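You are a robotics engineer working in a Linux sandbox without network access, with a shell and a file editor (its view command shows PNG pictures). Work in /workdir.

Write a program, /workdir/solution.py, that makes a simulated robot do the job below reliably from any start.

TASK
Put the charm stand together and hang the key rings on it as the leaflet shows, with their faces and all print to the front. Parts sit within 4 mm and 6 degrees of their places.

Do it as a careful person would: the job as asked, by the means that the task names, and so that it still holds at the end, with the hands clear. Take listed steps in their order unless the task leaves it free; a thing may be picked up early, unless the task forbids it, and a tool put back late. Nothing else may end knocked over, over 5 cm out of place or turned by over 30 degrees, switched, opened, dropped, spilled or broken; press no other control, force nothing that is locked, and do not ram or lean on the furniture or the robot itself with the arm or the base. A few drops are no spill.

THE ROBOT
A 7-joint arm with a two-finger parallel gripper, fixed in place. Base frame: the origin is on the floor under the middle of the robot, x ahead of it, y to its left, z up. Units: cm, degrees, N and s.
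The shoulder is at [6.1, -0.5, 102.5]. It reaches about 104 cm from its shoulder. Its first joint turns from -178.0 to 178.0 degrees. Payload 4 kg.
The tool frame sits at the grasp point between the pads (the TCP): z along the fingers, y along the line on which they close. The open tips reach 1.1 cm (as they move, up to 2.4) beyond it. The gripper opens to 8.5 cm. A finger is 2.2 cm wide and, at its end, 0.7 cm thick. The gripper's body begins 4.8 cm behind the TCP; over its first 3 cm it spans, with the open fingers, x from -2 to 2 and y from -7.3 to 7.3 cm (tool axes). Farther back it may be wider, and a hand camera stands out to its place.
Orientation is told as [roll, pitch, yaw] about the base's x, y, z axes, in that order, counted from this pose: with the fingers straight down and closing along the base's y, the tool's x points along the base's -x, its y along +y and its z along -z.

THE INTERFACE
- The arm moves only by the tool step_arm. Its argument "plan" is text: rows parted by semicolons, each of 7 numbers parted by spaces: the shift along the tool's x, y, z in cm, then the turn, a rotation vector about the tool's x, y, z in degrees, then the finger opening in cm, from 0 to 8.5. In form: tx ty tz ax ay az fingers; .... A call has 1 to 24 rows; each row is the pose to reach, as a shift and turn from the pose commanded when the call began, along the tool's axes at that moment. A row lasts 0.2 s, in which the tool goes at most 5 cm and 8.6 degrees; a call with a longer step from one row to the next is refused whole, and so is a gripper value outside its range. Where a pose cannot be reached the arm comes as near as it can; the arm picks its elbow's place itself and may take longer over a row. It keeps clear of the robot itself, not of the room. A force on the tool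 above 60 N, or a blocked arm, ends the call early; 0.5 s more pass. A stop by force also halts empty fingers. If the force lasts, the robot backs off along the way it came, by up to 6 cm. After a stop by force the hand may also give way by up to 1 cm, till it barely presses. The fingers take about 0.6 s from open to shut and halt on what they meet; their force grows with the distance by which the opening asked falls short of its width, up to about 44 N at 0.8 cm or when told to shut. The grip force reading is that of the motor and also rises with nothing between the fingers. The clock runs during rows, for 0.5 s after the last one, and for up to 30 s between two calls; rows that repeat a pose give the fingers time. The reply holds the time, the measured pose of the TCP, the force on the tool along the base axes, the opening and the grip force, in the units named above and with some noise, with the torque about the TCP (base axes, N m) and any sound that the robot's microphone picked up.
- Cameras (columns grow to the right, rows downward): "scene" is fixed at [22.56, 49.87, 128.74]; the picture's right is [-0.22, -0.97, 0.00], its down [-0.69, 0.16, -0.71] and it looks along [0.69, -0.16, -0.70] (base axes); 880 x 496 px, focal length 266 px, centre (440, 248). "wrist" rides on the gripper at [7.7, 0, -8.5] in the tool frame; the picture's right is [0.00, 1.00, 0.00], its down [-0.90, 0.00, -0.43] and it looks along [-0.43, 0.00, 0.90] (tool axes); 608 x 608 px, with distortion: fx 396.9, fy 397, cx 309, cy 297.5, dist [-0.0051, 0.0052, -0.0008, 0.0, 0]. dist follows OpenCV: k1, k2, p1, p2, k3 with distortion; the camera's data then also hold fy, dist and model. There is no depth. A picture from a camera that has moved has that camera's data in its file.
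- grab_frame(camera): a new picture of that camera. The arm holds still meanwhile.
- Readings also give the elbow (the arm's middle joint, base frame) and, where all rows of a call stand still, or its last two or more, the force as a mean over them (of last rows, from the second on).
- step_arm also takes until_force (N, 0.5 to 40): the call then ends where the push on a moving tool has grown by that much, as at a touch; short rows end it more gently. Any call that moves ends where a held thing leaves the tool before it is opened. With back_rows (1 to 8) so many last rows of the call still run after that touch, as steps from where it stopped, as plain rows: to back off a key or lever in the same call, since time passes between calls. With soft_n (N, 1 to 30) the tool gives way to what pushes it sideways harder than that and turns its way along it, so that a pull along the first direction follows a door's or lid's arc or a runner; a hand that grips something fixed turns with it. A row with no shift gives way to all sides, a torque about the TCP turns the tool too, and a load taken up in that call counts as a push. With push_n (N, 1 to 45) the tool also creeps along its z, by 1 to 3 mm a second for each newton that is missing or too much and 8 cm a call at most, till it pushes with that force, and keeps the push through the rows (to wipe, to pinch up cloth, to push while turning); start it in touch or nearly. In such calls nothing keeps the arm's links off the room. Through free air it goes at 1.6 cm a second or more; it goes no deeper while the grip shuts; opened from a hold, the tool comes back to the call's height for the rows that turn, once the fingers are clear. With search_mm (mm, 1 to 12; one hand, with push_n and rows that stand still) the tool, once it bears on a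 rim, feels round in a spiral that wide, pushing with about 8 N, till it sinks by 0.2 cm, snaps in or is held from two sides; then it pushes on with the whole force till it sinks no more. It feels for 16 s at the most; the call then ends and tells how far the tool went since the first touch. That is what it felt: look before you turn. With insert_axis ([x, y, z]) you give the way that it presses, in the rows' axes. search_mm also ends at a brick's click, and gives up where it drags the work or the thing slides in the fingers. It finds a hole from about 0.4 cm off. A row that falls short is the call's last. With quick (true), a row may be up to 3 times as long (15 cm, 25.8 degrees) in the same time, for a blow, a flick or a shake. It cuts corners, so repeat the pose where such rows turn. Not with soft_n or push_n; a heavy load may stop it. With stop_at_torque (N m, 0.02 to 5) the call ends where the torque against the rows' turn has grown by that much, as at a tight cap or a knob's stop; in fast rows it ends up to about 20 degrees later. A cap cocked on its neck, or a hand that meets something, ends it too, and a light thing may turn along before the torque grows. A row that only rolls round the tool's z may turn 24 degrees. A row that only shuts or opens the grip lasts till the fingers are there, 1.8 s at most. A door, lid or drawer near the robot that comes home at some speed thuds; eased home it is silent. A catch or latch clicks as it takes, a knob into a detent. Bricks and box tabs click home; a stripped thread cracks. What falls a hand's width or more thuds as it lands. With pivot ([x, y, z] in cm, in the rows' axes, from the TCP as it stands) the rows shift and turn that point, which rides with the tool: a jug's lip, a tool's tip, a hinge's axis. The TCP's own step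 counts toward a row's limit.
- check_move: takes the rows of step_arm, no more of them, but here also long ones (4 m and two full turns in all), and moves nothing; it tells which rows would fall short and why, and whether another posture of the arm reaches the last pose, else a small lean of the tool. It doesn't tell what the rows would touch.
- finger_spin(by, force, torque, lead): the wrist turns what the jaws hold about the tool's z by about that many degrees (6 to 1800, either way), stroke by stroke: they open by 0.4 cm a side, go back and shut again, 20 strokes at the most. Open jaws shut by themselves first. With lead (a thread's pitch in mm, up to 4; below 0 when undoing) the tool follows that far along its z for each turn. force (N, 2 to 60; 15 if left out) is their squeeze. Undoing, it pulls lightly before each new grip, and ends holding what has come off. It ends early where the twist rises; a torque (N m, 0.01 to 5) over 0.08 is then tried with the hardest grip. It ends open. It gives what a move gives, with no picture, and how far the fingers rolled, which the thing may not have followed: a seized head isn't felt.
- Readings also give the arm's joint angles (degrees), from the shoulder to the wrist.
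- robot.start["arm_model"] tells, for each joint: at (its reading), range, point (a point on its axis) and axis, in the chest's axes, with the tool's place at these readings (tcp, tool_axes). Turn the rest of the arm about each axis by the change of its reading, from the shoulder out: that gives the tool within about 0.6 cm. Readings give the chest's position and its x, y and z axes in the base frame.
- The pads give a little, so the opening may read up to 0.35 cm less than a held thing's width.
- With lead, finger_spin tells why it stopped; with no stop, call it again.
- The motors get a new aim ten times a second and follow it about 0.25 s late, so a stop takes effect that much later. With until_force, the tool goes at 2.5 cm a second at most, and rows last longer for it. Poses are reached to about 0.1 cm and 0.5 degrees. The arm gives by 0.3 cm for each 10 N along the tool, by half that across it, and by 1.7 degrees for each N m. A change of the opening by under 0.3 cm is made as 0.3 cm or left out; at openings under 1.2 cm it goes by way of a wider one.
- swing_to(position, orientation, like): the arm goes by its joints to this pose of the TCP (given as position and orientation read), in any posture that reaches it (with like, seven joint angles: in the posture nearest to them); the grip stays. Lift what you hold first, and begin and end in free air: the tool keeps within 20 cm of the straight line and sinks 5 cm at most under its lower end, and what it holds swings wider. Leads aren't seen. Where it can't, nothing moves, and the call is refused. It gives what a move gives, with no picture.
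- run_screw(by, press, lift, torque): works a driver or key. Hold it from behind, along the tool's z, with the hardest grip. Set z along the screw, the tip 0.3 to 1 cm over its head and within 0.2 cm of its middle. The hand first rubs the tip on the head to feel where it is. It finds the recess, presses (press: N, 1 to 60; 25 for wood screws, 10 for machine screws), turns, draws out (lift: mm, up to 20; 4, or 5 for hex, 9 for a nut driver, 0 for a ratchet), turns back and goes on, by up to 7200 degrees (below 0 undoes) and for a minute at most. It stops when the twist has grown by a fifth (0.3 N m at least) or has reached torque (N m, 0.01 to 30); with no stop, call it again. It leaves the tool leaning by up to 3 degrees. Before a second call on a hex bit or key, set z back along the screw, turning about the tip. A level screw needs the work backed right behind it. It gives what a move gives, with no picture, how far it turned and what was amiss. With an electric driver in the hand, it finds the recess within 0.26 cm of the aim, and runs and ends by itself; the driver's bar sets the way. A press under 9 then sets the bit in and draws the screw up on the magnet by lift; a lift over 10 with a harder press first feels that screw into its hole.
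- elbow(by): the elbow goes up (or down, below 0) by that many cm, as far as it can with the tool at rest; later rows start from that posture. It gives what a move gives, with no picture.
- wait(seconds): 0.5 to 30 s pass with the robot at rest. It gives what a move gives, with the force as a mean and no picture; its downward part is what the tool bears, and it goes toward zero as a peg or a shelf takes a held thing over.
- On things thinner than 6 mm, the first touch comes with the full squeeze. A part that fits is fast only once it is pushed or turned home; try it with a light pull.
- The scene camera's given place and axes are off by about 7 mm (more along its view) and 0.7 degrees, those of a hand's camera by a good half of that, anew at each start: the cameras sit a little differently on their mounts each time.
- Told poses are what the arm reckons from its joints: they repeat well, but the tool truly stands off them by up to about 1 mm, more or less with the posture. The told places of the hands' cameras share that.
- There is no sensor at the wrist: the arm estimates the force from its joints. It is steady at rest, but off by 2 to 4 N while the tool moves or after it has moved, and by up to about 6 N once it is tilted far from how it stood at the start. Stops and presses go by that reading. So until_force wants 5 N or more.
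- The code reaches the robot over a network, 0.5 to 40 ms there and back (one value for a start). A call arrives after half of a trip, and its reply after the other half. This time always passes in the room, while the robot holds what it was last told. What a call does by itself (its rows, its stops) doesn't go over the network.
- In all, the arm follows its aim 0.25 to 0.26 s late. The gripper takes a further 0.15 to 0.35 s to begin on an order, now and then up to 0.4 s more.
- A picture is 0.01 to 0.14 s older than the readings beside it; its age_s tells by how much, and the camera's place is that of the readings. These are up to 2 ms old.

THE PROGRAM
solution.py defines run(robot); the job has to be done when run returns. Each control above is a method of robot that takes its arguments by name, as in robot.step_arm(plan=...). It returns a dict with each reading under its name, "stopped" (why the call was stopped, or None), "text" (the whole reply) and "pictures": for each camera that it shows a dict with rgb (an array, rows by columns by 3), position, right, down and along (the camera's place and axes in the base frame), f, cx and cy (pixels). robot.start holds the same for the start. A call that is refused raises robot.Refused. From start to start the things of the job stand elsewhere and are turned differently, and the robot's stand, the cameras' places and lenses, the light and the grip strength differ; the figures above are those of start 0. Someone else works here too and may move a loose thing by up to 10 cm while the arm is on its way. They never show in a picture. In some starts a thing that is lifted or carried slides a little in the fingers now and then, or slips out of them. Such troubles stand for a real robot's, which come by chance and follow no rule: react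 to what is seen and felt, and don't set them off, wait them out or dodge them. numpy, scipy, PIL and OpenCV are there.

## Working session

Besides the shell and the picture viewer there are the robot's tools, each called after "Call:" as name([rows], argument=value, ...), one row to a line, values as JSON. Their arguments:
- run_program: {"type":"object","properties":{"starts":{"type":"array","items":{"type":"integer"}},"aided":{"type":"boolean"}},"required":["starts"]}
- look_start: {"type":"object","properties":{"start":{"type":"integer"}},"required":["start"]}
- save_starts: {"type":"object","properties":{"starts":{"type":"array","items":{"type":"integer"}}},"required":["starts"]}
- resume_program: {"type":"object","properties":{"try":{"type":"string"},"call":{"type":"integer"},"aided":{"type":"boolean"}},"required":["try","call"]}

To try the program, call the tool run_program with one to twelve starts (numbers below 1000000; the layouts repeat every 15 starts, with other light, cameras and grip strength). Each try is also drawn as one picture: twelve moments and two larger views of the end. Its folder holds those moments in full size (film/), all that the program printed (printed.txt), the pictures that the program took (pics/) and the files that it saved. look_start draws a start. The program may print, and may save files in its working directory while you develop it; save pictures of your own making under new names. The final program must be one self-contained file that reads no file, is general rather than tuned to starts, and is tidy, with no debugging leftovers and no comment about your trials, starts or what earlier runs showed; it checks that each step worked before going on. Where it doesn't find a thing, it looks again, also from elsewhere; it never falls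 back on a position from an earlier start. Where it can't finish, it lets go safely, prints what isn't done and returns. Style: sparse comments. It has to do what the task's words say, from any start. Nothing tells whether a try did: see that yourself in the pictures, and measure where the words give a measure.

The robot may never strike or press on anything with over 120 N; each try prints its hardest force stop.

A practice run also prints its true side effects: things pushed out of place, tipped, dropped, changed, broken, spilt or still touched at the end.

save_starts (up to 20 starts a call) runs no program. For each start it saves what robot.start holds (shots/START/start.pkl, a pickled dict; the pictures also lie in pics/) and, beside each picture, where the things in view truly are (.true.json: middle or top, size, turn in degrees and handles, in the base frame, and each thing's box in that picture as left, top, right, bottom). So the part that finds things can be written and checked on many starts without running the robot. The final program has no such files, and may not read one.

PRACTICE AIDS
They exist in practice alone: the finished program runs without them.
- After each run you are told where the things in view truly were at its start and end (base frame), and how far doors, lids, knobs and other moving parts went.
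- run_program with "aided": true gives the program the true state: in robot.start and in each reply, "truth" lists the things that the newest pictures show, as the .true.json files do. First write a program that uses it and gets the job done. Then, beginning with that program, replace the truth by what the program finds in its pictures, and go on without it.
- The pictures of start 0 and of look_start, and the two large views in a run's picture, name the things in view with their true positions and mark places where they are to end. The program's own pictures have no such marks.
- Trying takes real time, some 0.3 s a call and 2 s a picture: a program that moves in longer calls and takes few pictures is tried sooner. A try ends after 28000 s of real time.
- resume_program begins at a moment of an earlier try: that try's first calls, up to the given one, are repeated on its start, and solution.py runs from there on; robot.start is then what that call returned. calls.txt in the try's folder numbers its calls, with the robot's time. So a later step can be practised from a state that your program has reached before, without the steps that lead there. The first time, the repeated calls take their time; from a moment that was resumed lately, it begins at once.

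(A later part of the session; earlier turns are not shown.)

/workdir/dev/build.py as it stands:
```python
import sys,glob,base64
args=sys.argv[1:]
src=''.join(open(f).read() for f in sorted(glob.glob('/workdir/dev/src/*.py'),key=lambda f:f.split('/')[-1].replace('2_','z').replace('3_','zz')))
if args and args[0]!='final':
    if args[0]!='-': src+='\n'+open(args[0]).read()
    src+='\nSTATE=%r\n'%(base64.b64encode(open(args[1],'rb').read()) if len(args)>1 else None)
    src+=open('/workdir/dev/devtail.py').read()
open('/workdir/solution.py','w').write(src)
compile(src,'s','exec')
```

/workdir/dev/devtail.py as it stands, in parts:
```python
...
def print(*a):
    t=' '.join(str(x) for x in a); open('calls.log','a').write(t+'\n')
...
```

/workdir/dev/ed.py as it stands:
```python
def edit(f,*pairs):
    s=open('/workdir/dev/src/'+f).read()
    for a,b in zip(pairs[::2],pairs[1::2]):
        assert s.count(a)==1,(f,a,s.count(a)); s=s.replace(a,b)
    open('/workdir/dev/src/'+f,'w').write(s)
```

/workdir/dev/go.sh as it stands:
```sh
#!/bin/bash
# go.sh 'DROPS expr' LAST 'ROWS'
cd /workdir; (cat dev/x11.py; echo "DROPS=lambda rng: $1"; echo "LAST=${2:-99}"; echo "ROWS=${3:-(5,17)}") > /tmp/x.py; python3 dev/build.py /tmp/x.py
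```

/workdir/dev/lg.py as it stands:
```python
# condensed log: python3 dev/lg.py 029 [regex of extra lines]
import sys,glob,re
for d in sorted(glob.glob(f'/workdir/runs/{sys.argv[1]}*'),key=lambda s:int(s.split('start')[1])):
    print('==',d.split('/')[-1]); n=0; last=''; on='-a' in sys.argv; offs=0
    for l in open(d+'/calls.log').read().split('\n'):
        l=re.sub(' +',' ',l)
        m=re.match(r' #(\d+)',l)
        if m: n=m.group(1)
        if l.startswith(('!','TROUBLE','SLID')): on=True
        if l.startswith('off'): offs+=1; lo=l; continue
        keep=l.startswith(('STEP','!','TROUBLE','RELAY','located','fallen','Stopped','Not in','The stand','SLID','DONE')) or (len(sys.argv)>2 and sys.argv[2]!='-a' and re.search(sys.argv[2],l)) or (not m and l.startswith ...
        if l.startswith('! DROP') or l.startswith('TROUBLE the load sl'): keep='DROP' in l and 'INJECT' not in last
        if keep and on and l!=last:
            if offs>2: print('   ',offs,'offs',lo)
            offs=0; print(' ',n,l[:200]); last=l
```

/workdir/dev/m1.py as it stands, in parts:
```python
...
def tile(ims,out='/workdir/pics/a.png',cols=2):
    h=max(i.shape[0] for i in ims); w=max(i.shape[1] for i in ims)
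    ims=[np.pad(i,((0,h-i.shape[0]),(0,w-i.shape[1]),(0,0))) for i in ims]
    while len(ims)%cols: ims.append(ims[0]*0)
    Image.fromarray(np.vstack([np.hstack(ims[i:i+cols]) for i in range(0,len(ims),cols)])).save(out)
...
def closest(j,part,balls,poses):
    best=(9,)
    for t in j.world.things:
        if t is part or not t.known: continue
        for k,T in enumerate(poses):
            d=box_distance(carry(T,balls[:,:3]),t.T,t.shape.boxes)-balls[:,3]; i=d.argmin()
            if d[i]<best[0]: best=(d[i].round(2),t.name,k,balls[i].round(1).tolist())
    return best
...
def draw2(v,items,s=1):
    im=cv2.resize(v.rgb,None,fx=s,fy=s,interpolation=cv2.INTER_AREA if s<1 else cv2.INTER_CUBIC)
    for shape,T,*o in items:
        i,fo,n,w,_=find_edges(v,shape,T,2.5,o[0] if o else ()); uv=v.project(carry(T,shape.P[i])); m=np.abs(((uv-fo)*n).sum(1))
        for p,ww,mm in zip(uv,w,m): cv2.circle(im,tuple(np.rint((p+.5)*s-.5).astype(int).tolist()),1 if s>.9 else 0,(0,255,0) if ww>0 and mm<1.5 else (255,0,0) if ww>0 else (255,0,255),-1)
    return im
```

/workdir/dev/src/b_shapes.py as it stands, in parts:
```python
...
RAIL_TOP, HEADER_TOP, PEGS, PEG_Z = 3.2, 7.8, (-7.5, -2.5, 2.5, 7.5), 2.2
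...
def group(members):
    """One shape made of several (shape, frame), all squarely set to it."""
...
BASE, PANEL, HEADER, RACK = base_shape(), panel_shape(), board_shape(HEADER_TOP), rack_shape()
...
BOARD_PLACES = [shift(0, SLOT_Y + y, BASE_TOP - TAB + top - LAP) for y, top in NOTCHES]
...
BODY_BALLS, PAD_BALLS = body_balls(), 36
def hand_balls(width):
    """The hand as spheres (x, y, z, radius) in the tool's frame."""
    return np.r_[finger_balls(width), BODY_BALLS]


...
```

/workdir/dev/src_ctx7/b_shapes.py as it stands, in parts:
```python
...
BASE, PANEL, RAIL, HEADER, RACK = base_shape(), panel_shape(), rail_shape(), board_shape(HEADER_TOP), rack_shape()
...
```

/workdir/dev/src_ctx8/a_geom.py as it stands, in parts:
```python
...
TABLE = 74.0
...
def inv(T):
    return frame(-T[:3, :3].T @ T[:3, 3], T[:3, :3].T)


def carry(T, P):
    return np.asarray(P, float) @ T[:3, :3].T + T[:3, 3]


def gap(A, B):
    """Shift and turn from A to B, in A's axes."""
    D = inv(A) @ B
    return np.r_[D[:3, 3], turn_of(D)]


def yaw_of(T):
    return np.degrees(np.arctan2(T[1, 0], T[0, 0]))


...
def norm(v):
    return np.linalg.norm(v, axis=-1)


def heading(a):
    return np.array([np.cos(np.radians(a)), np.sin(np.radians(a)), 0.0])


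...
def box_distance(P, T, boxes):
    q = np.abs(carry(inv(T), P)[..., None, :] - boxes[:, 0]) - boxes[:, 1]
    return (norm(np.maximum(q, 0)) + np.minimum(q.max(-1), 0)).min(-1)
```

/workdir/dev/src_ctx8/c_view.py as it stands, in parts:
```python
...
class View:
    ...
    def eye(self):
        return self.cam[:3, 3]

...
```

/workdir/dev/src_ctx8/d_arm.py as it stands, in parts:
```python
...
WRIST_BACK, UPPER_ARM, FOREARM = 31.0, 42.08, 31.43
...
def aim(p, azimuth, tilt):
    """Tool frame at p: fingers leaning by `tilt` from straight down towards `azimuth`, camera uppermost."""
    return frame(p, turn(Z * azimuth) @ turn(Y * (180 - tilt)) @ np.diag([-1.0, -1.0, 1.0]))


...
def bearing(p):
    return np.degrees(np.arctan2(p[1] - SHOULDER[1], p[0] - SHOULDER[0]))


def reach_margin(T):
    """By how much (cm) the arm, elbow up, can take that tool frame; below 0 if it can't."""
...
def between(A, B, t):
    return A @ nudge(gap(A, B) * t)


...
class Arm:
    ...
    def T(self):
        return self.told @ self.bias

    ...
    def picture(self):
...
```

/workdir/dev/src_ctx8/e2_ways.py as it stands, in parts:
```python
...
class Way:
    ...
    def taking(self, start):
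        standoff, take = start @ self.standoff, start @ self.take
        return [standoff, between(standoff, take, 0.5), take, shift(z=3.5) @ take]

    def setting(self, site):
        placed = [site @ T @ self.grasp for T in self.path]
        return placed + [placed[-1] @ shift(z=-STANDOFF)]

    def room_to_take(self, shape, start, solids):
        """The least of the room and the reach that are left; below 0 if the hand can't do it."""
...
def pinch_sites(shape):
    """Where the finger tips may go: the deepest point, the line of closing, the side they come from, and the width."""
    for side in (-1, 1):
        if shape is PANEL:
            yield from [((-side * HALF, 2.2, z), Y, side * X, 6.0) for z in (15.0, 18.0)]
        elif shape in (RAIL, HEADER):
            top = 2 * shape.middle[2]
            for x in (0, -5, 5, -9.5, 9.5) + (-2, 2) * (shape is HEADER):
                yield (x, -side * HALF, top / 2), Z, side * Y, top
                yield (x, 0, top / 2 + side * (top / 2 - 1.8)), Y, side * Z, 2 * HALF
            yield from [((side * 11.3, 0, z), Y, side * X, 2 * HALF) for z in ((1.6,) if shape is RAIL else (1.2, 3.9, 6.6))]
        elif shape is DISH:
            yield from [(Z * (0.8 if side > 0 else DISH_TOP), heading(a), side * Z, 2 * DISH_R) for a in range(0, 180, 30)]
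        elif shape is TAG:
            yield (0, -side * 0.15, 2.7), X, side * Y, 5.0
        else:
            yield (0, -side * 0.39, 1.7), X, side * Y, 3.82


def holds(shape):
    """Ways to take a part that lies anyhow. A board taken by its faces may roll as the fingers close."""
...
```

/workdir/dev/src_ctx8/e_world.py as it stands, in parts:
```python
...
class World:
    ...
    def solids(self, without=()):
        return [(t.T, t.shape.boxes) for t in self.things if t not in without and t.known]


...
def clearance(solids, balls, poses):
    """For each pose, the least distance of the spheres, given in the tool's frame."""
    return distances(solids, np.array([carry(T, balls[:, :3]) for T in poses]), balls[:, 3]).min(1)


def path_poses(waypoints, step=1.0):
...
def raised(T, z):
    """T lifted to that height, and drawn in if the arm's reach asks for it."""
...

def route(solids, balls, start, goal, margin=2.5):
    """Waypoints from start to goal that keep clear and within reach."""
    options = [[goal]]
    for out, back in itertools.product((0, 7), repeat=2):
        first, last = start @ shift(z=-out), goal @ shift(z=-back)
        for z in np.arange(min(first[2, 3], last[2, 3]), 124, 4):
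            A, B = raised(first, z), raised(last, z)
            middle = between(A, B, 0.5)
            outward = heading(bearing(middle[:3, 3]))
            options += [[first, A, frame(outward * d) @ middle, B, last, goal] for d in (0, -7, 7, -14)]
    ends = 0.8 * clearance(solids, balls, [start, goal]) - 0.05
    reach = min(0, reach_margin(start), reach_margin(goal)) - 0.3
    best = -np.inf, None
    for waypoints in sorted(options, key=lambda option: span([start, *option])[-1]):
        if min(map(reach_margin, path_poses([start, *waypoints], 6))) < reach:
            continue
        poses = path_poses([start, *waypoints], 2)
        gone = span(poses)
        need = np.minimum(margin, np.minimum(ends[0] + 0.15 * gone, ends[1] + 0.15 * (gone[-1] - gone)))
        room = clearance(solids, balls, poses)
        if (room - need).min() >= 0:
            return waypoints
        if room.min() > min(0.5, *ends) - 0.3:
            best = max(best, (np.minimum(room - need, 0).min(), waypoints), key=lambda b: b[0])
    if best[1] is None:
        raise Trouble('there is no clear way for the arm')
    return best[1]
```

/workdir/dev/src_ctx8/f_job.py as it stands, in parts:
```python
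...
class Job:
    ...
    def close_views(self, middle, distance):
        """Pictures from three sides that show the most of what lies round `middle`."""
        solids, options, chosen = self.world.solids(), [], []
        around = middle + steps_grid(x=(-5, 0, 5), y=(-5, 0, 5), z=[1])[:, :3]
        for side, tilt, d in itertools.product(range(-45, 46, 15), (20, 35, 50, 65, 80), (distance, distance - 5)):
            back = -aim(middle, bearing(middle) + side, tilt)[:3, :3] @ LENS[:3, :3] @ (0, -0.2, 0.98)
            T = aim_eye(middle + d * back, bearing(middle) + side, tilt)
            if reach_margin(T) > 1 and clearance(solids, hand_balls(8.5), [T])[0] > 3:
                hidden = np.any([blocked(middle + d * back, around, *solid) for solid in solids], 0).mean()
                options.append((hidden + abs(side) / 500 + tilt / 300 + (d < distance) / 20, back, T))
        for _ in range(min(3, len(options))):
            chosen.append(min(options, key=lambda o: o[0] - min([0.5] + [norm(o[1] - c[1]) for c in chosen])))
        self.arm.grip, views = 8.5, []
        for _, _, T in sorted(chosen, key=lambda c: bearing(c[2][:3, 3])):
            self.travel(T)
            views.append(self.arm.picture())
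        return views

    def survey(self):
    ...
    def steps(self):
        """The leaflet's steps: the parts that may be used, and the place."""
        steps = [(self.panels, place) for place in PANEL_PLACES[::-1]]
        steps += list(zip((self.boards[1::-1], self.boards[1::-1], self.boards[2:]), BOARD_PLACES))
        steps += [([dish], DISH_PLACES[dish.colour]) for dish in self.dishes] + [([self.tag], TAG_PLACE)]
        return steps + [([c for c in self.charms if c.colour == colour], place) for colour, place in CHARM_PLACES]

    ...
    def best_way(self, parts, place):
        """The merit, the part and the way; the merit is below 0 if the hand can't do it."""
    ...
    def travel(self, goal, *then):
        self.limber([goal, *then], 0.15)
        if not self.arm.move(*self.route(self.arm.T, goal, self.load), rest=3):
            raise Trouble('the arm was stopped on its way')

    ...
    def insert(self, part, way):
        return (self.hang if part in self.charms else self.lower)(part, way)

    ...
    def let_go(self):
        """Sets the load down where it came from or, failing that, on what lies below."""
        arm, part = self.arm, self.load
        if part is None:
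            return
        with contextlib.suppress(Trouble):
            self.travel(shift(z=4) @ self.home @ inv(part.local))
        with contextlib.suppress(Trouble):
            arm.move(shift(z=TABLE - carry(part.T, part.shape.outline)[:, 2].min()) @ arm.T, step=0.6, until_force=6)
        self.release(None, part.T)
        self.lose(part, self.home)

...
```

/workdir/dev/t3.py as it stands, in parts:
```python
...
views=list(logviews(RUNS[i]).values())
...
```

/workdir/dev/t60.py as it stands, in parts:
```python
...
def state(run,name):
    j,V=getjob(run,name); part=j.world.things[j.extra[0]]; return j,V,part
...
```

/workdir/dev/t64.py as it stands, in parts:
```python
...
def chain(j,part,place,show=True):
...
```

```bash
cd /workdir && for s in 145 147 148 149 150; do python3 dev/lg.py 031_start$s 'INJECT|located|RELAY|STEP|TROUBLE|rest|^!|Stopped' | grep -v fallen| awk '{k=$0; sub(/^ *[0-9]+ /,"",k)} !s[k]++' | cut -c1-130 | head -28; done
```

```text
== 031_start145
  134 ! INJECT rail
  144 located rail [39.4 53.3 76.2] axes up [-0. 0.01 1. ]
  144 STEP rail 0.5 tilt 15 0.9 2.0
  165 TROUBLE the rail is not quite in its place
  176 STEP rail 1.43 tilt 26 0.9 0.1
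  197 located rail [40.9 53.4 76.4] axes up [-0. -1. 0.]
  197 rest 0.56
  197 RELAY rail 3.2 [-4.9 -0.4 1.6] [0.42 0.91 0. ] [[0.0, 0.0, -1.0], [0.0, 1.0, 0.0]]
  221 located rail [61.7 44.3 98.2] axes up [-0. -1. 0.01]
  221 rest 0.39
  221 RELAY rail 0.9 [-11.8 0. 1.6] [1. 0. 0.] [[0.0, 0.0, 1.0], [0.0, -1.0, 0.0]]
  251 located rail [61.9 44.4 95.4] axes up [-0. 1. -0.02]
  269 STEP header 1.3 tilt 34 0.9 0.1
  280 ! INJECT header
  297 located header [37.9 55.6 76. ] axes up [-0. 1. 0.]
  297 rest 1.06
  297 RELAY header 7.800000000000001 [ 0.6 -0.5 3.9] [ 0.42 -0.91 0. ] [[0.0, 0.0, 1.0], [0.0, -1.0, 0.0]]
  305 ! DROP header [35.6 58.7 79.1]
  314 located header [37.8 55.8 76. ] axes up [-0. 1. 0.]
  338 located header [61.8 45.3 97.1] axes up [-0. 0.99 0.1 ]
  338 STEP header 0.21 tilt 35 0.9 2.1
  364 DONE
== 031_start147
  84 ! INJECT rail
  94 located rail [39.8 54.9 76.3] axes up [-0. 0.41 -0.91]
  94 rest 0.27
  94 RELAY rail 0.9 [-12.2 -0. 1.7] [ 0.87 -0. 0.5 ] [[0.0, 0.0, -1.0], [0.0, 1.0, 0.0]]
  103 ! posture
  138 located rail [63.8 46. 98.2] axes up [-0. -1. -0.01]
  138 rest 0.39
  138 RELAY rail 0.9 [-11.8 0. 1.6] [1. 0. 0.] [[0.0, 0.0, 1.0], [0.0, -1.0, 0.0]]
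  177 located rail [63.6 45.8 95.5] axes up [-0. 1. -0.]
  177 STEP rail 1.2 tilt 18 0.9 0.2
  198 STEP rail 1.3 tilt 34 0.9 0.1
  276 TROUBLE the rail is not found
  276 TROUBLE there is no rail for it
  282 Not in place: rail, header, pink dish, green dish, price tag, orange key ring, green key ring, orange key ring, green key ri
  282 DONE
== 031_start148
  85 ! INJECT rail
  95 located rail [39.6 32.1 76.9] axes up [ 0.06 -0.95 0.31]
  95 rest 0.09
  95 RELAY rail 3.2 [-9.7 -0.4 1.6] [-0.5 0.87 0. ] [[0.0, 0.0, -1.0], [0.0, -1.0, 0.0]]
  128 located rail [66.8 30.2 98.1] axes up [ 0. -1. -0.01]
  128 STEP rail 1.2 tilt 18 0.9 0.2
  149 STEP rail 1.43 tilt 26 0.9 0.1
  177 located rail [40.9 40.4 76.3] axes up [-0. 0.64 -0.77]
  177 rest 0.6
  177 RELAY rail 3.2 [-4.9 0.2 1.6] [ 0.26 -0.97 0. ] [[0.0, 0.0, 1.0], [0.0, -1.0, 0.0]]
  210 located rail [66.9 30.1 95.5] axes up [-0. 1. -0.01]
  230 STEP header 1.3 tilt 34 0.9 0.1
  241 ! INJECT header
  251 located header [37.9 42.4 78.3] axes up [0. 0. 1.]
  275 DONE
== 031_start149
  93 ! INJECT rail
  110 located rail [29.2 47. 76.9] axes up [ 0. -0.87 -0.5 ]
  110 rest 0.01
  110 STEP rail 1.2 tilt 18 0.9 0.2
  142 ! posture
  152 TROUBLE the arm was stopped on its way
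  295 Not in place: rail, header, pink dish, green dish, price tag, orange key ring, green key ring, orange key ring, green key ri
  295 DONE
== 031_start150
  70 ! INJECT rail
  80 located rail [40.8 29.5 75.8] axes up [-0. 0.99 0.12]
  80 STEP rail 0.2 tilt 0 0.9 5.3
  107 STEP rail 1.3 tilt 34 0.9 0.1
  129 located rail [40.3 44.7 76.3] axes up [-0. -1. -0.01]
  129 rest 0.28
  129 RELAY rail 3.2 [-9.7 -0.5 1.6] [-0.57 0.82 0. ] [[0.0, 0.0, -1.0], [0.0, -1.0, 0.0]]
  138 ! posture
  173 located rail [65.6 35.8 98.2] axes up [ 0. -1. -0.01]
  173 TROUBLE there is no clear way for the arm
  173 Not in place: rail, header, pink dish, green dish, price tag, orange key ring, green key ring, orange key ring, green key ri
  173 DONE
```

```bash
cd /workdir && cat > dev/t75.py <<'E'
exec(open('/workdir/dev/t60.py').read().split("if __name__")[0])
for run,name,k in (('031_start144','L2',1),('031_start146','L1',0),('031_start150','L2',1),('031_start148','L1',0)):
    j,V,part=state(run,name); part.fallen=True
    m,_,way=j.best_way([part],BOARD_PLACES[k]); taking,setting=way.taking(part.T),way.setting(j.base.T)
    print(run,m,[round(reach_margin(T),1) for T in taking],[round(reach_margin(T),1) for T in setting])
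    balls=hand_balls(2.1); P=carry(inv(way.grasp),part.shape.outline); balls=np.r_[balls,np.c_[P,0*P[:,0]]]; sol=j.world.solids([part])
    a,b=taking[-1],setting[0]; print(gap(a,b).round(), clearance(sol,balls,[a,b]), carry(inv(j.base.T),a[:3,3]).round(1),carry(inv(j.base.T),b[:3,3]).round(1), (inv(j.base.T)@a)[:3,:3].round(1).T.tolist())
    for z in (100,104,108,112,116,120):
        A,B=raised(a,z),raised(b,z); wp=[a,A,between(A,B,.5),B,b]
        print('  ',z,[round(min(map(reach_margin,path_poses([p,q],3))),1) for p,q in zip(wp,wp[1:])],[round(clearance(sol,balls,path_poses([p,q],2)).min(),1) for p,q in zip(wp,wp[1:])])
E
python3 dev/t75.py; python3 - <<'E'
import re
L=open('/workdir/runs/031_start149/calls.log').read().split('\n')
on=False;n=0
for l in L:
    if l.startswith('  #135'): on=True
    if on and n<34 and 'check' not in l: print(re.sub(' +',' ',l)[:230]); n+=1
E
```

```text
031_start144 1.4285714285714286 [np.float64(2.4), np.float64(3.3), np.float64(4.2), np.float64(4.1)] [np.float64(8.2), np.float64(8.9), np.float64(9.4), np.float64(10.7), np.float64(9.6)]
[   1.    5.    3.   56.  128. -113.] [3.4907807 4.       ] [-0.3  1.6 26.3] [-2.4  4.  31.5] [[-0.9, -0.4, -0.0], [0.0, -0.0, 1.0], [-0.4, 0.9, 0.0]]
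   100 [np.float64(4.1), np.float64(-9.3), np.float64(-9.3), np.float64(8.2)] [np.float64(3.5), np.float64(0.5), np.float64(2.0), np.float64(4.0)]
   104 [np.float64(3.9), np.float64(-9.9), np.float64(-9.9), np.float64(8.2)] [np.float64(3.5), np.float64(2.6), np.float64(2.3), np.float64(4.0)]
   108 [np.float64(3.8), np.float64(-11.0), np.float64(-11.0), np.float64(6.9)] [np.float64(3.5), np.float64(4.0), np.float64(4.0), np.float64(4.0)]
   112 [np.float64(3.7), np.float64(-12.5), np.float64(-12.5), np.float64(4.8)] [np.float64(3.5), np.float64(4.0), np.float64(4.0), np.float64(4.0)]
   116 [np.float64(3.5), np.float64(-14.1), np.float64(-14.2), np.float64(2.5)] [np.float64(3.5), np.float64(4.0), np.float64(4.0), np.float64(4.0)]
   120 [np.float64(3.4), np.float64(-15.9), np.float64(-16.1), np.float64(0.0)] [np.float64(3.5), np.float64(4.0), np.float64(4.0), np.float64(4.0)]
031_start146 1.2 [np.float64(6.9), np.float64(7.6), np.float64(8.4), np.float64(8.5)] [np.float64(3.8), np.float64(4.4), np.float64(4.8), np.float64(5.6), np.float64(4.9)]
[   2.   -3.   -1.  -39. -128.  120.] [3.36132613 1.75370479] [-0.4  1.6 26.2] [-1.7  0.  22.9] [[-1.0, -0.3, -0.0], [0.0, -0.0, 1.0], [-0.3, 1.0, 0.0]]
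   100 [np.float64(8.5), np.float64(8.5), np.float64(2.7), np.float64(2.7)] [np.float64(3.4), np.float64(0.1), np.float64(1.0), np.float64(1.8)]
   104 [np.float64(8.5), np.float64(8.6), np.float64(1.0), np.float64(1.0)] [np.float64(3.4), np.float64(2.9), np.float64(3.8), np.float64(1.8)]
   108 [np.float64(8.5), np.float64(8.7), np.float64(0.1), np.float64(0.1)] [np.float64(3.4), np.float64(4.0), np.float64(4.0), np.float64(1.8)]
   112 [np.float64(8.5), np.float64(8.7), np.float64(0.6), np.float64(0.6)] [np.float64(3.4), np.float64(4.0), np.float64(4.0), np.float64(1.8)]
   116 [np.float64(8.5), np.float64(8.7), np.float64(0.7), np.float64(0.7)] [np.float64(3.4), np.float64(4.0), np.float64(4.0), np.float64(1.8)]
   120 [np.float64(7.7), np.float64(7.7), np.float64(0.5), np.float64(0.5)] [np.float64(3.4), np.float64(4.0), np.float64(4.0), np.float64(1.8)]
031_start150 1.3043478260869565 [np.float64(5.5), np.float64(6.3), np.float64(7.0), np.float64(7.1)] [np.float64(2.8), np.float64(3.6), np.float64(4.1), np.float64(5.1), np.float64(3.8)]
[   1.    5.    4.   71.  128. -104.] [3.46560559 4.        ] [-0.1  1.6 26.3] [-3.   4.  31.1] [[-0.8, -0.6, -0.0], [0.0, -0.0, 1.0], [-0.6, 0.8, 0.0]]
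   100 [np.float64(7.1), np.float64(-10.0), np.float64(-10.3), np.float64(2.8)] [np.float64(3.5), np.float64(0.5), np.float64(2.2), np.float64(4.0)]
   104 [np.float64(7.1), np.float64(-10.6), np.float64(-10.9), np.float64(2.8)] [np.float64(3.5), np.float64(2.6), np.float64(2.4), np.float64(4.0)]
   108 [np.float64(7.1), np.float64(-11.7), np.float64(-12.1), np.float64(1.6)] [np.float64(3.5), np.float64(4.0), np.float64(4.0), np.float64(4.0)]
   112 [np.float64(7.1), np.float64(-12.9), np.float64(-13.3), np.float64(0.6)] [np.float64(3.5), np.float64(4.0), np.float64(4.0), np.float64(4.0)]
   116 [np.float64(7.1), np.float64(-13.8), np.float64(-14.2), np.float64(0.2)] [np.float64(3.5), np.float64(4.0), np.float64(4.0), np.float64(4.0)]
   120 [np.float64(7.1), np.float64(-14.5), np.float64(-14.9), np.float64(0.4)] [np.float64(3.5), np.float64(4.0), np.float64(4.0), np.float64(4.0)]
031_start148 1.2 [np.float64(8.0), np.float64(8.6), np.float64(9.3), np.float64(9.5)] [np.float64(7.9), np.float64(8.8), np.float64(9.1), np.float64(10.0), np.float64(8.8)]
[   1.   -3.   -1.  -38. -128.  121.] [3.5011432  1.75370479] [-0.8  1.7 26.4] [-1.7  0.  22.9] [[-1.0, -0.3, -0.0], [-0.0, -0.0, 1.0], [-0.3, 1.0, 0.0]]
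   100 [np.float64(9.5), np.float64(9.5), np.float64(6.7), np.float64(6.7)] [np.float64(3.5), np.float64(0.3), np.float64(1.0), np.float64(1.7)]
   104 [np.float64(9.5), np.float64(9.8), np.float64(4.9), np.float64(4.9)] [np.float64(3.5), np.float64(3.0), np.float64(3.8), np.float64(1.7)]
   108 [np.float64(9.5), np.float64(10.1), np.float64(3.0), np.float64(3.0)] [np.float64(3.5), np.float64(4.0), np.float64(4.0), np.float64(1.7)]
   112 [np.float64(9.5), np.float64(10.3), np.float64(0.9), np.float64(0.9)] [np.float64(3.5), np.float64(4.0), np.float64(4.0), np.float64(1.7)]
   116 [np.float64(9.5), np.float64(10.6), np.float64(0.2), np.float64(0.2)] [np.float64(3.5), np.float64(4.0), np.float64(4.0), np.float64(1.8)]
   120 [np.float64(9.5), np.float64(10.9), np.float64(0.0), np.float64(0.0)] [np.float64(3.5), np.float64(4.0), np.float64(4.0), np.float64(1.8)]
```

```bash
cd /workdir && cat > dev/sl.py <<'E'
# raw log slice: python3 dev/sl.py 031_start149 from to
import re,sys
n=0
for l in open('/workdir/runs/%s/calls.log'%sys.argv[1]).read().split('\n'):
    m=re.match(r'  #(\d+)',l)
    if m: n=int(m.group(1))
    if int(sys.argv[2])<=n<=int(sys.argv[3]): print(re.sub(' +',' ',l)[:int(sys.argv[4]) if len(sys.argv)>4 else 200])
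E
python3 dev/sl.py 031_start149 134 175 260
```

```text
 #134 step_ t=278 p=[21.45, 44.28, 101.47] w=8.53 F=[-1, 0, 0] q=[46, 24, -51, 94, 41, 69, -90] 
ease -0.3 [1. 1. 1. 1. 1.]
 #141 step_ t=282 p=[23.45, 49.84, 114.7] w=8.53 F=[0, 1, -1] q=[10, 18, -79, 92, 33, 51, -26] 
 #142 swing t=286 p=[23.39, 49.78, 114.64] w=8.53 F=[1, 2, -3] q=[66, 4, -4, 93, 0, 45, 0] 
! posture
 #144 swing t=288 p=[23.41, 49.83, 114.6] w=8.53 F=[1, 2, -2] q=[107, 5, 40, 94, -6, 46, 6] 
! posture
 #146 swing t=293 p=[23.38, 49.78, 114.67] w=8.53 F=[0, 0, -2] q=[29, 8, -46, 92, 11, 45, -8] 
! posture
 #148 swing t=296 p=[23.4, 49.76, 114.64] w=8.53 F=[0, 1, -2] q=[10, 19, -81, 92, 35, 52, -27] 
! posture
 #150 swing t=297 p=[23.39, 49.76, 114.64] w=8.53 F=[-1, 0, -1] q=[9, 25, -89, 92, 45, 57, -35] 
! posture
 #152 step_ t=300 p=[14.92, 39.18, 98.94] w=8.53 F=[1, 1, -2] q=[59, 13, -55, 131, 76, 56, -125] out of reach, approached as far as the arm can: row 7 (row 7: the arm would meet the robot's body; short by 2.3 cm and 3.0 degrees)
TROUBLE the arm was stopped on its way
 #154 step_ t=304 p=[22.68, 33.76, 98.39] w=8.53 F=[0, 1, -1] q= 
 #157 step_ t=307 p=[21.48, 44.27, 101.49] w=8.53 F=[-1, 0, 0] q=[68, 17, -17, 95, 27, 61, -78] 
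ease -0.3 [1. 1. 1. 1. 1.]
 #164 step_ t=310 p=[23.38, 49.85, 114.68] w=8.53 F=[0, 1, -1] q=[46, 5, -26, 93, 5, 45, -4] 
 #165 swing t=312 p=[23.39, 49.81, 114.65] w=8.53 F=[1, 0, -2] q=[70, 4, 0, 93, 0, 45, 0] 
! posture
 #167 swing t=315 p=[23.4, 49.79, 114.6] w=8.53 F=[0, 0, -2] q=[107, 4, 41, 94, -6, 45, 6] 
! posture
 #169 swing t=320 p=[23.45, 49.81, 114.61] w=8.53 F=[-1, 0, -2] q=[29, 8, -47, 92, 11, 46, -8] 
! posture
 #171 swing t=322 p=[23.35, 49.8, 114.6] w=8.53 F=[0, 1, -2] q=[10, 19, -80, 92, 35, 52, -28] 
! posture
 #173 swing t=323 p=[23.4, 49.75, 114.56] w=8.53 F=[-1, 0, -2] q=[9, 25, -89, 92, 45, 56, -35] 
! posture
 #175 step_ t=326 p=[15.19, 39.27, 99.07] w=8.53 F=[0, 3, -1] q=[58, 13, -55, 131, 77, 55, -125] out of reach, approached as far as the arm can: row 7 (row 7: the arm would meet the robot's body; short by 2.5 cm and 4.0 degrees)
TROUBLE the arm was stopped on its way
```

```bash
cd /workdir && cat > dev/t76.py <<'E'
exec(open('/workdir/dev/t60.py').read().split("if __name__")[0])
def why(j,part,n=6):
    rows=[]
    for way in holds(part.shape):
        taking=way.taking(part.T); wide=hand_balls(way.opening)
        reach=min(map(reach_margin,taking))
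        own=(box_distance(carry(way.grasp,BODY_BALLS[:,:3]),np.eye(4),part.shape.boxes)-BODY_BALLS[:,3]).min()
        if reach>-3 and own>0.3:
            tb=min((carry(T,wide[:,:3])[:,2]-wide[:,3]).min() for T in taking)-TABLE
            a,b=closest(j,part,wide[PAD_BALLS:],taking),closest(j,part,wide[:PAD_BALLS],taking)
            rows.append((way.room_to_take(part.shape,part.T,j.world.solids([part])),way,reach,tb,a,b))
    rows.sort(key=lambda r:-r[0])
    for s,w,reach,tb,a,b in rows[:n]: print('  ',round(s,2),w.width,carry(w.grasp,Z*2).round(1),w.grasp[:3,2].round(2),'reach %.1f table %.1f'%(reach,tb),a[:3],b[:3])
if __name__=='__main__':
  ims=[]
  for a in sys.argv[1:]:
    run,name=a.split(':'); j,V,part=state(run,name); B=j.board_block.T
    print(run,name,part.name,carry(inv(B)@part.T,part.shape.middle).round(1),(inv(B)@part.T)[:3,:3].round(2).T.tolist(), 'block',B[:3,3].round(1),round(yaw_of(B)),round(bearing(B[:3,3])))
    why(j,part)
    n=[int(l.split()[-1]) for l in open(glob.glob(f'/workdir/runs/{run}/calls.log')[0]) if l.startswith('SAVED '+name+' ')][0]
    for i in [i for i in V if i<=n+1][-3::2]: ims.append(draw2(V[i],[(part.shape,part.T)],1)[60:420,100:500])
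  tile(ims,cols=4)
E
python3 dev/t76.py 031_start143:L3 031_start149:L0
```

```text
031_start143 L3 rail [-3.1  3.   2.9] [[1.0, 0.0, -0.0], [-0.0, 0.42, -0.91], [-0.0, 0.91, 0.42]] block [47.1 54.7 74. ] 45 53
   -0.35 0.9 [-9.4  0.   0.9] [0.42 0.   0.91] reach -0.1 table -17.4 (np.float64(-0.92), 'base', 3) (np.float64(1.37), 'header', 3)
   -0.38 0.9 [5.2 0.  0.7] [0.71 0.   0.71] reach -0.1 table -19.6 (np.float64(-1.38), 'rail holder', 3) (np.float64(-0.91), 'rail holder', 1)
   -0.53 0.9 [5.1 0.  0.8] [0.57 0.   0.82] reach -0.2 table -27.6 (np.float64(-2.12), 'rail holder', 3) (np.float64(-0.7), 'rail holder', 2)
   -0.54 0.9 [-9.3  0.   0.7] [0.82 0.   0.57] reach -0.2 table -7.5 (np.float64(0.5), 'key ring holder', 0) (np.float64(1.57), 'header', 3)
   -0.64 3.2 [-9.6 -0.4  1.6] [-0.42  0.91  0.  ] reach -0.3 table 0.4 (np.float64(-1.05), 'header', 2) (np.float64(-0.52), 'header', 2)
   -0.73 0.9 [-12.4   0.    1.8] [0.57 0.   0.82] reach -0.4 table -15.6 (np.float64(1.05), 'key ring holder', 3) (np.float64(2.09), 'header', 2)
031_start149 L0 rail [-0.1  2.8  2.9] [[1.0, -0.0, 0.0], [0.0, -0.5, -0.87], [0.0, 0.87, -0.5]] block [30.8 44.6 74.1] 32 61
   0.05 0.9 [5.  0.  1.3] [-0.  0.  1.] reach 21.2 table 0.4 (np.float64(0.05), 'rail', 2) (np.float64(0.28), 'rail holder', 2)
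   0.05 0.9 [5.  0.  1.3] [0. 0. 1.] reach 21.2 table 0.4 (np.float64(0.05), 'rail', 2) (np.float64(0.28), 'rail holder', 2)
   0.04 0.9 [9.5 0.  1.3] [-0.  0.  1.] reach 17.4 table 0.4 (np.float64(0.04), 'rail', 2) (np.float64(2.02), 'header', 2)
   0.04 0.9 [9.5 0.  1.3] [0. 0. 1.] reach 17.4 table 0.4 (np.float64(0.04), 'rail', 2) (np.float64(2.02), 'header', 2)
   0.04 0.9 [-5.   0.   1.3] [-0.  0.  1.] reach 15.1 table 0.4 (np.float64(0.04), 'rail', 2) (np.float64(0.52), 'rail holder', 2)
   0.04 0.9 [-5.   0.   1.3] [0. 0. 1.] reach 15.1 table 0.4 (np.float64(0.04), 'rail', 2) (np.float64(0.52), 'rail holder', 2)
```

View /workdir/pics/a.png

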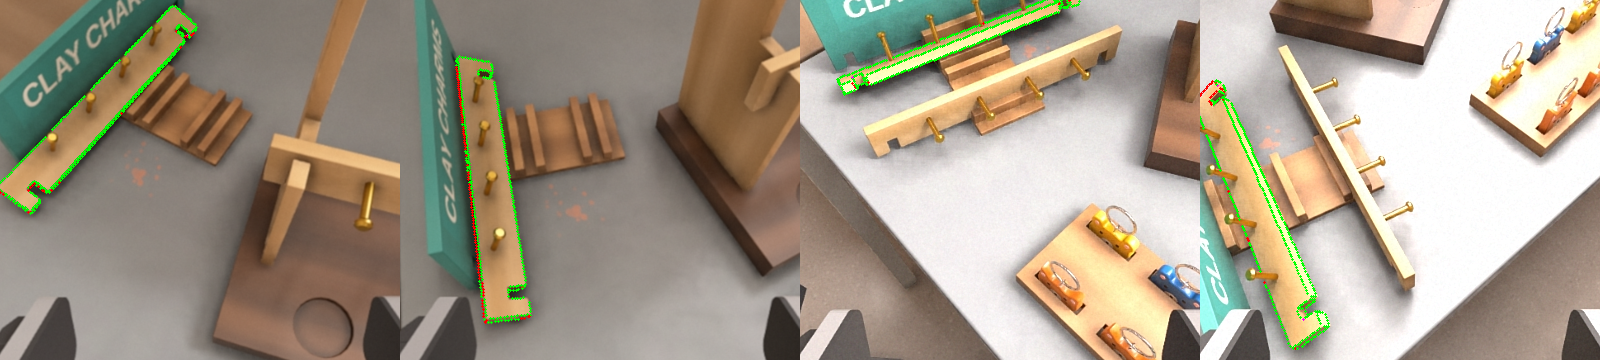

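```bash
cd /workdir && python3 - <<'E'
import sys; sys.path.insert(0,'dev')
from ed import edit
edit('e_world.py','''            middle = between(A, B, 0.5)
''','''            middle = halfway(A, B)
''','def route(solids','''def halfway(A, B):
    """A tool frame between two; a large turn goes by way of the camera's being uppermost."""
    if norm(gap(A, B)[3:]) < 110:
        return between(A, B, 0.5)
    p = (A[:3, 3] + B[:3, 3]) / 2
    x, y, z = A[:3, 2] + B[:3, 2] + 0.5 * heading(bearing(p))
    return aim(p, np.degrees(np.arctan2(y, x)), np.degrees(np.arctan2(np.hypot(x, y), -z)))


def route(solids''')
edit('e2_ways.py','''    for side in (-1, 1):
        if shape is PANEL:
            yield from [((-side''','''    if shape is RAIL:
        yield (0, -1.8, PEG_Z), X, -Y, 5.8
    for side in (-1, 1):
        if shape is PANEL:
            yield from [((-side''')
edit('f_job.py','''            if reach_margin(T) > 1 and clearance''','''            if reach_margin(T) > 1 and carry(T, -WRIST_BACK * Z)[0] > 0 and clearance''',
'''            self.travel(T)
            views.append(self.arm.picture())
        return views
''','''            with contextlib.suppress(Trouble):
                self.travel(T)
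                views.append(self.arm.picture())
        return views
''')
E
cat > dev/t77.py <<'E'
exec(open('/workdir/dev/t64.py').read().split("\nif __name__")[0])
for a in sys.argv[1:]:
    run,name,k=a.split(':'); j,V,part=state(run,name); t0=time.time()
    print(run,*chain(j,part,j.steps()[int(k)][1])[1],round(time.time()-t0),sep='\n   ')
E
python3 dev/t77.py 031_start143:L3:3 031_start149:L0:2 031_start144:L1:3; python3 dev/t76.py 031_start143:L3 | head -4
```

```text
031_start143
   rest 1.09 w5.8 at [ 0. -2.  2.] dir [ 0.   1.  -0.3] roll 0 -> x-1 y[ 0.  0. -1.] z[ 0. -1.  0.]
   direct 1.43 w0.9 at [0. 0. 2.] dir [ 0.4  0.  -0.9] roll 0
   1
031_start149
   rest 0.64 w5.8 at [ 0. -3.  3.] dir [0.  0.6 0.8] roll 0 -> x-1 y[ 0.  0. -1.] z[0. 1. 0.]
   rest 0.39 w0.9 at [-12.   0.   2.] dir [1. 0. 0.] roll 0 -> x-1 y[0. 0. 1.] z[ 0. -1.  0.]
   direct 1.20 w0.9 at [0. 0. 2.] dir [ 0.3  0.  -1. ] roll 0
   3
031_start144
   rest 1.20 w5.8 at [-0. -2.  2.] dir [-0.   1.  -0.3] roll 0 -> x-1 y[ 0.  0. -1.] z[ 0. -1.  0.]
   direct 1.43 w0.9 at [0. 0. 2.] dir [ 0.4  0.  -0.9] roll 0
   1
031_start143 L3 rail [-3.1  3.   2.9] [[1.0, 0.0, -0.0], [-0.0, 0.42, -0.91], [-0.0, 0.91, 0.42]] block [47.1 54.7 74. ] 45 53
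   1.5 5.8 [ 0.  -1.8  2.2] [0. 1. 0.] reach 6.1 table 3.5 (np.float64(2.36), 'header', 2) (np.float64(1.48), 'header', 2)
   1.36 5.8 [ 0.  -2.1  2. ] [ 0.    0.97 -0.26] reach 5.3 table 3.9 (np.float64(1.36), 'header', 2) (np.float64(1.52), 'header', 2)
   1.36 5.8 [-0.  -2.1  2. ] [-0.    0.97 -0.26] reach 5.3 table 3.9 (np.float64(1.36), 'header', 2) (np.float64(1.52), 'header', 2)
```

```bash
cd /workdir && dev/go.sh '(2,3,4)' 4 '(5,14)' && cat > dev/rl.sh <<'E'
#!/bin/bash
# recovery log
for d in $(ls -d /workdir/runs/$1* | sort -t t -k3 -n); do python3 /workdir/dev/lg.py $(basename $d) "INJECT|located|RELAY|STEP|TROUBLE|^!|Stopped${3:+|$3}" | grep -v ' fallen '| awk '{k=$0; sub(/^ *[0-9]+ /,"",k); if (k ~ /^TROUBLE|posture/ && s[k]++>1) next; print}' | cut -c1-110 | head -${2:-30}; done
E
chmod +x dev/rl.sh
```

```text
(no output)
```

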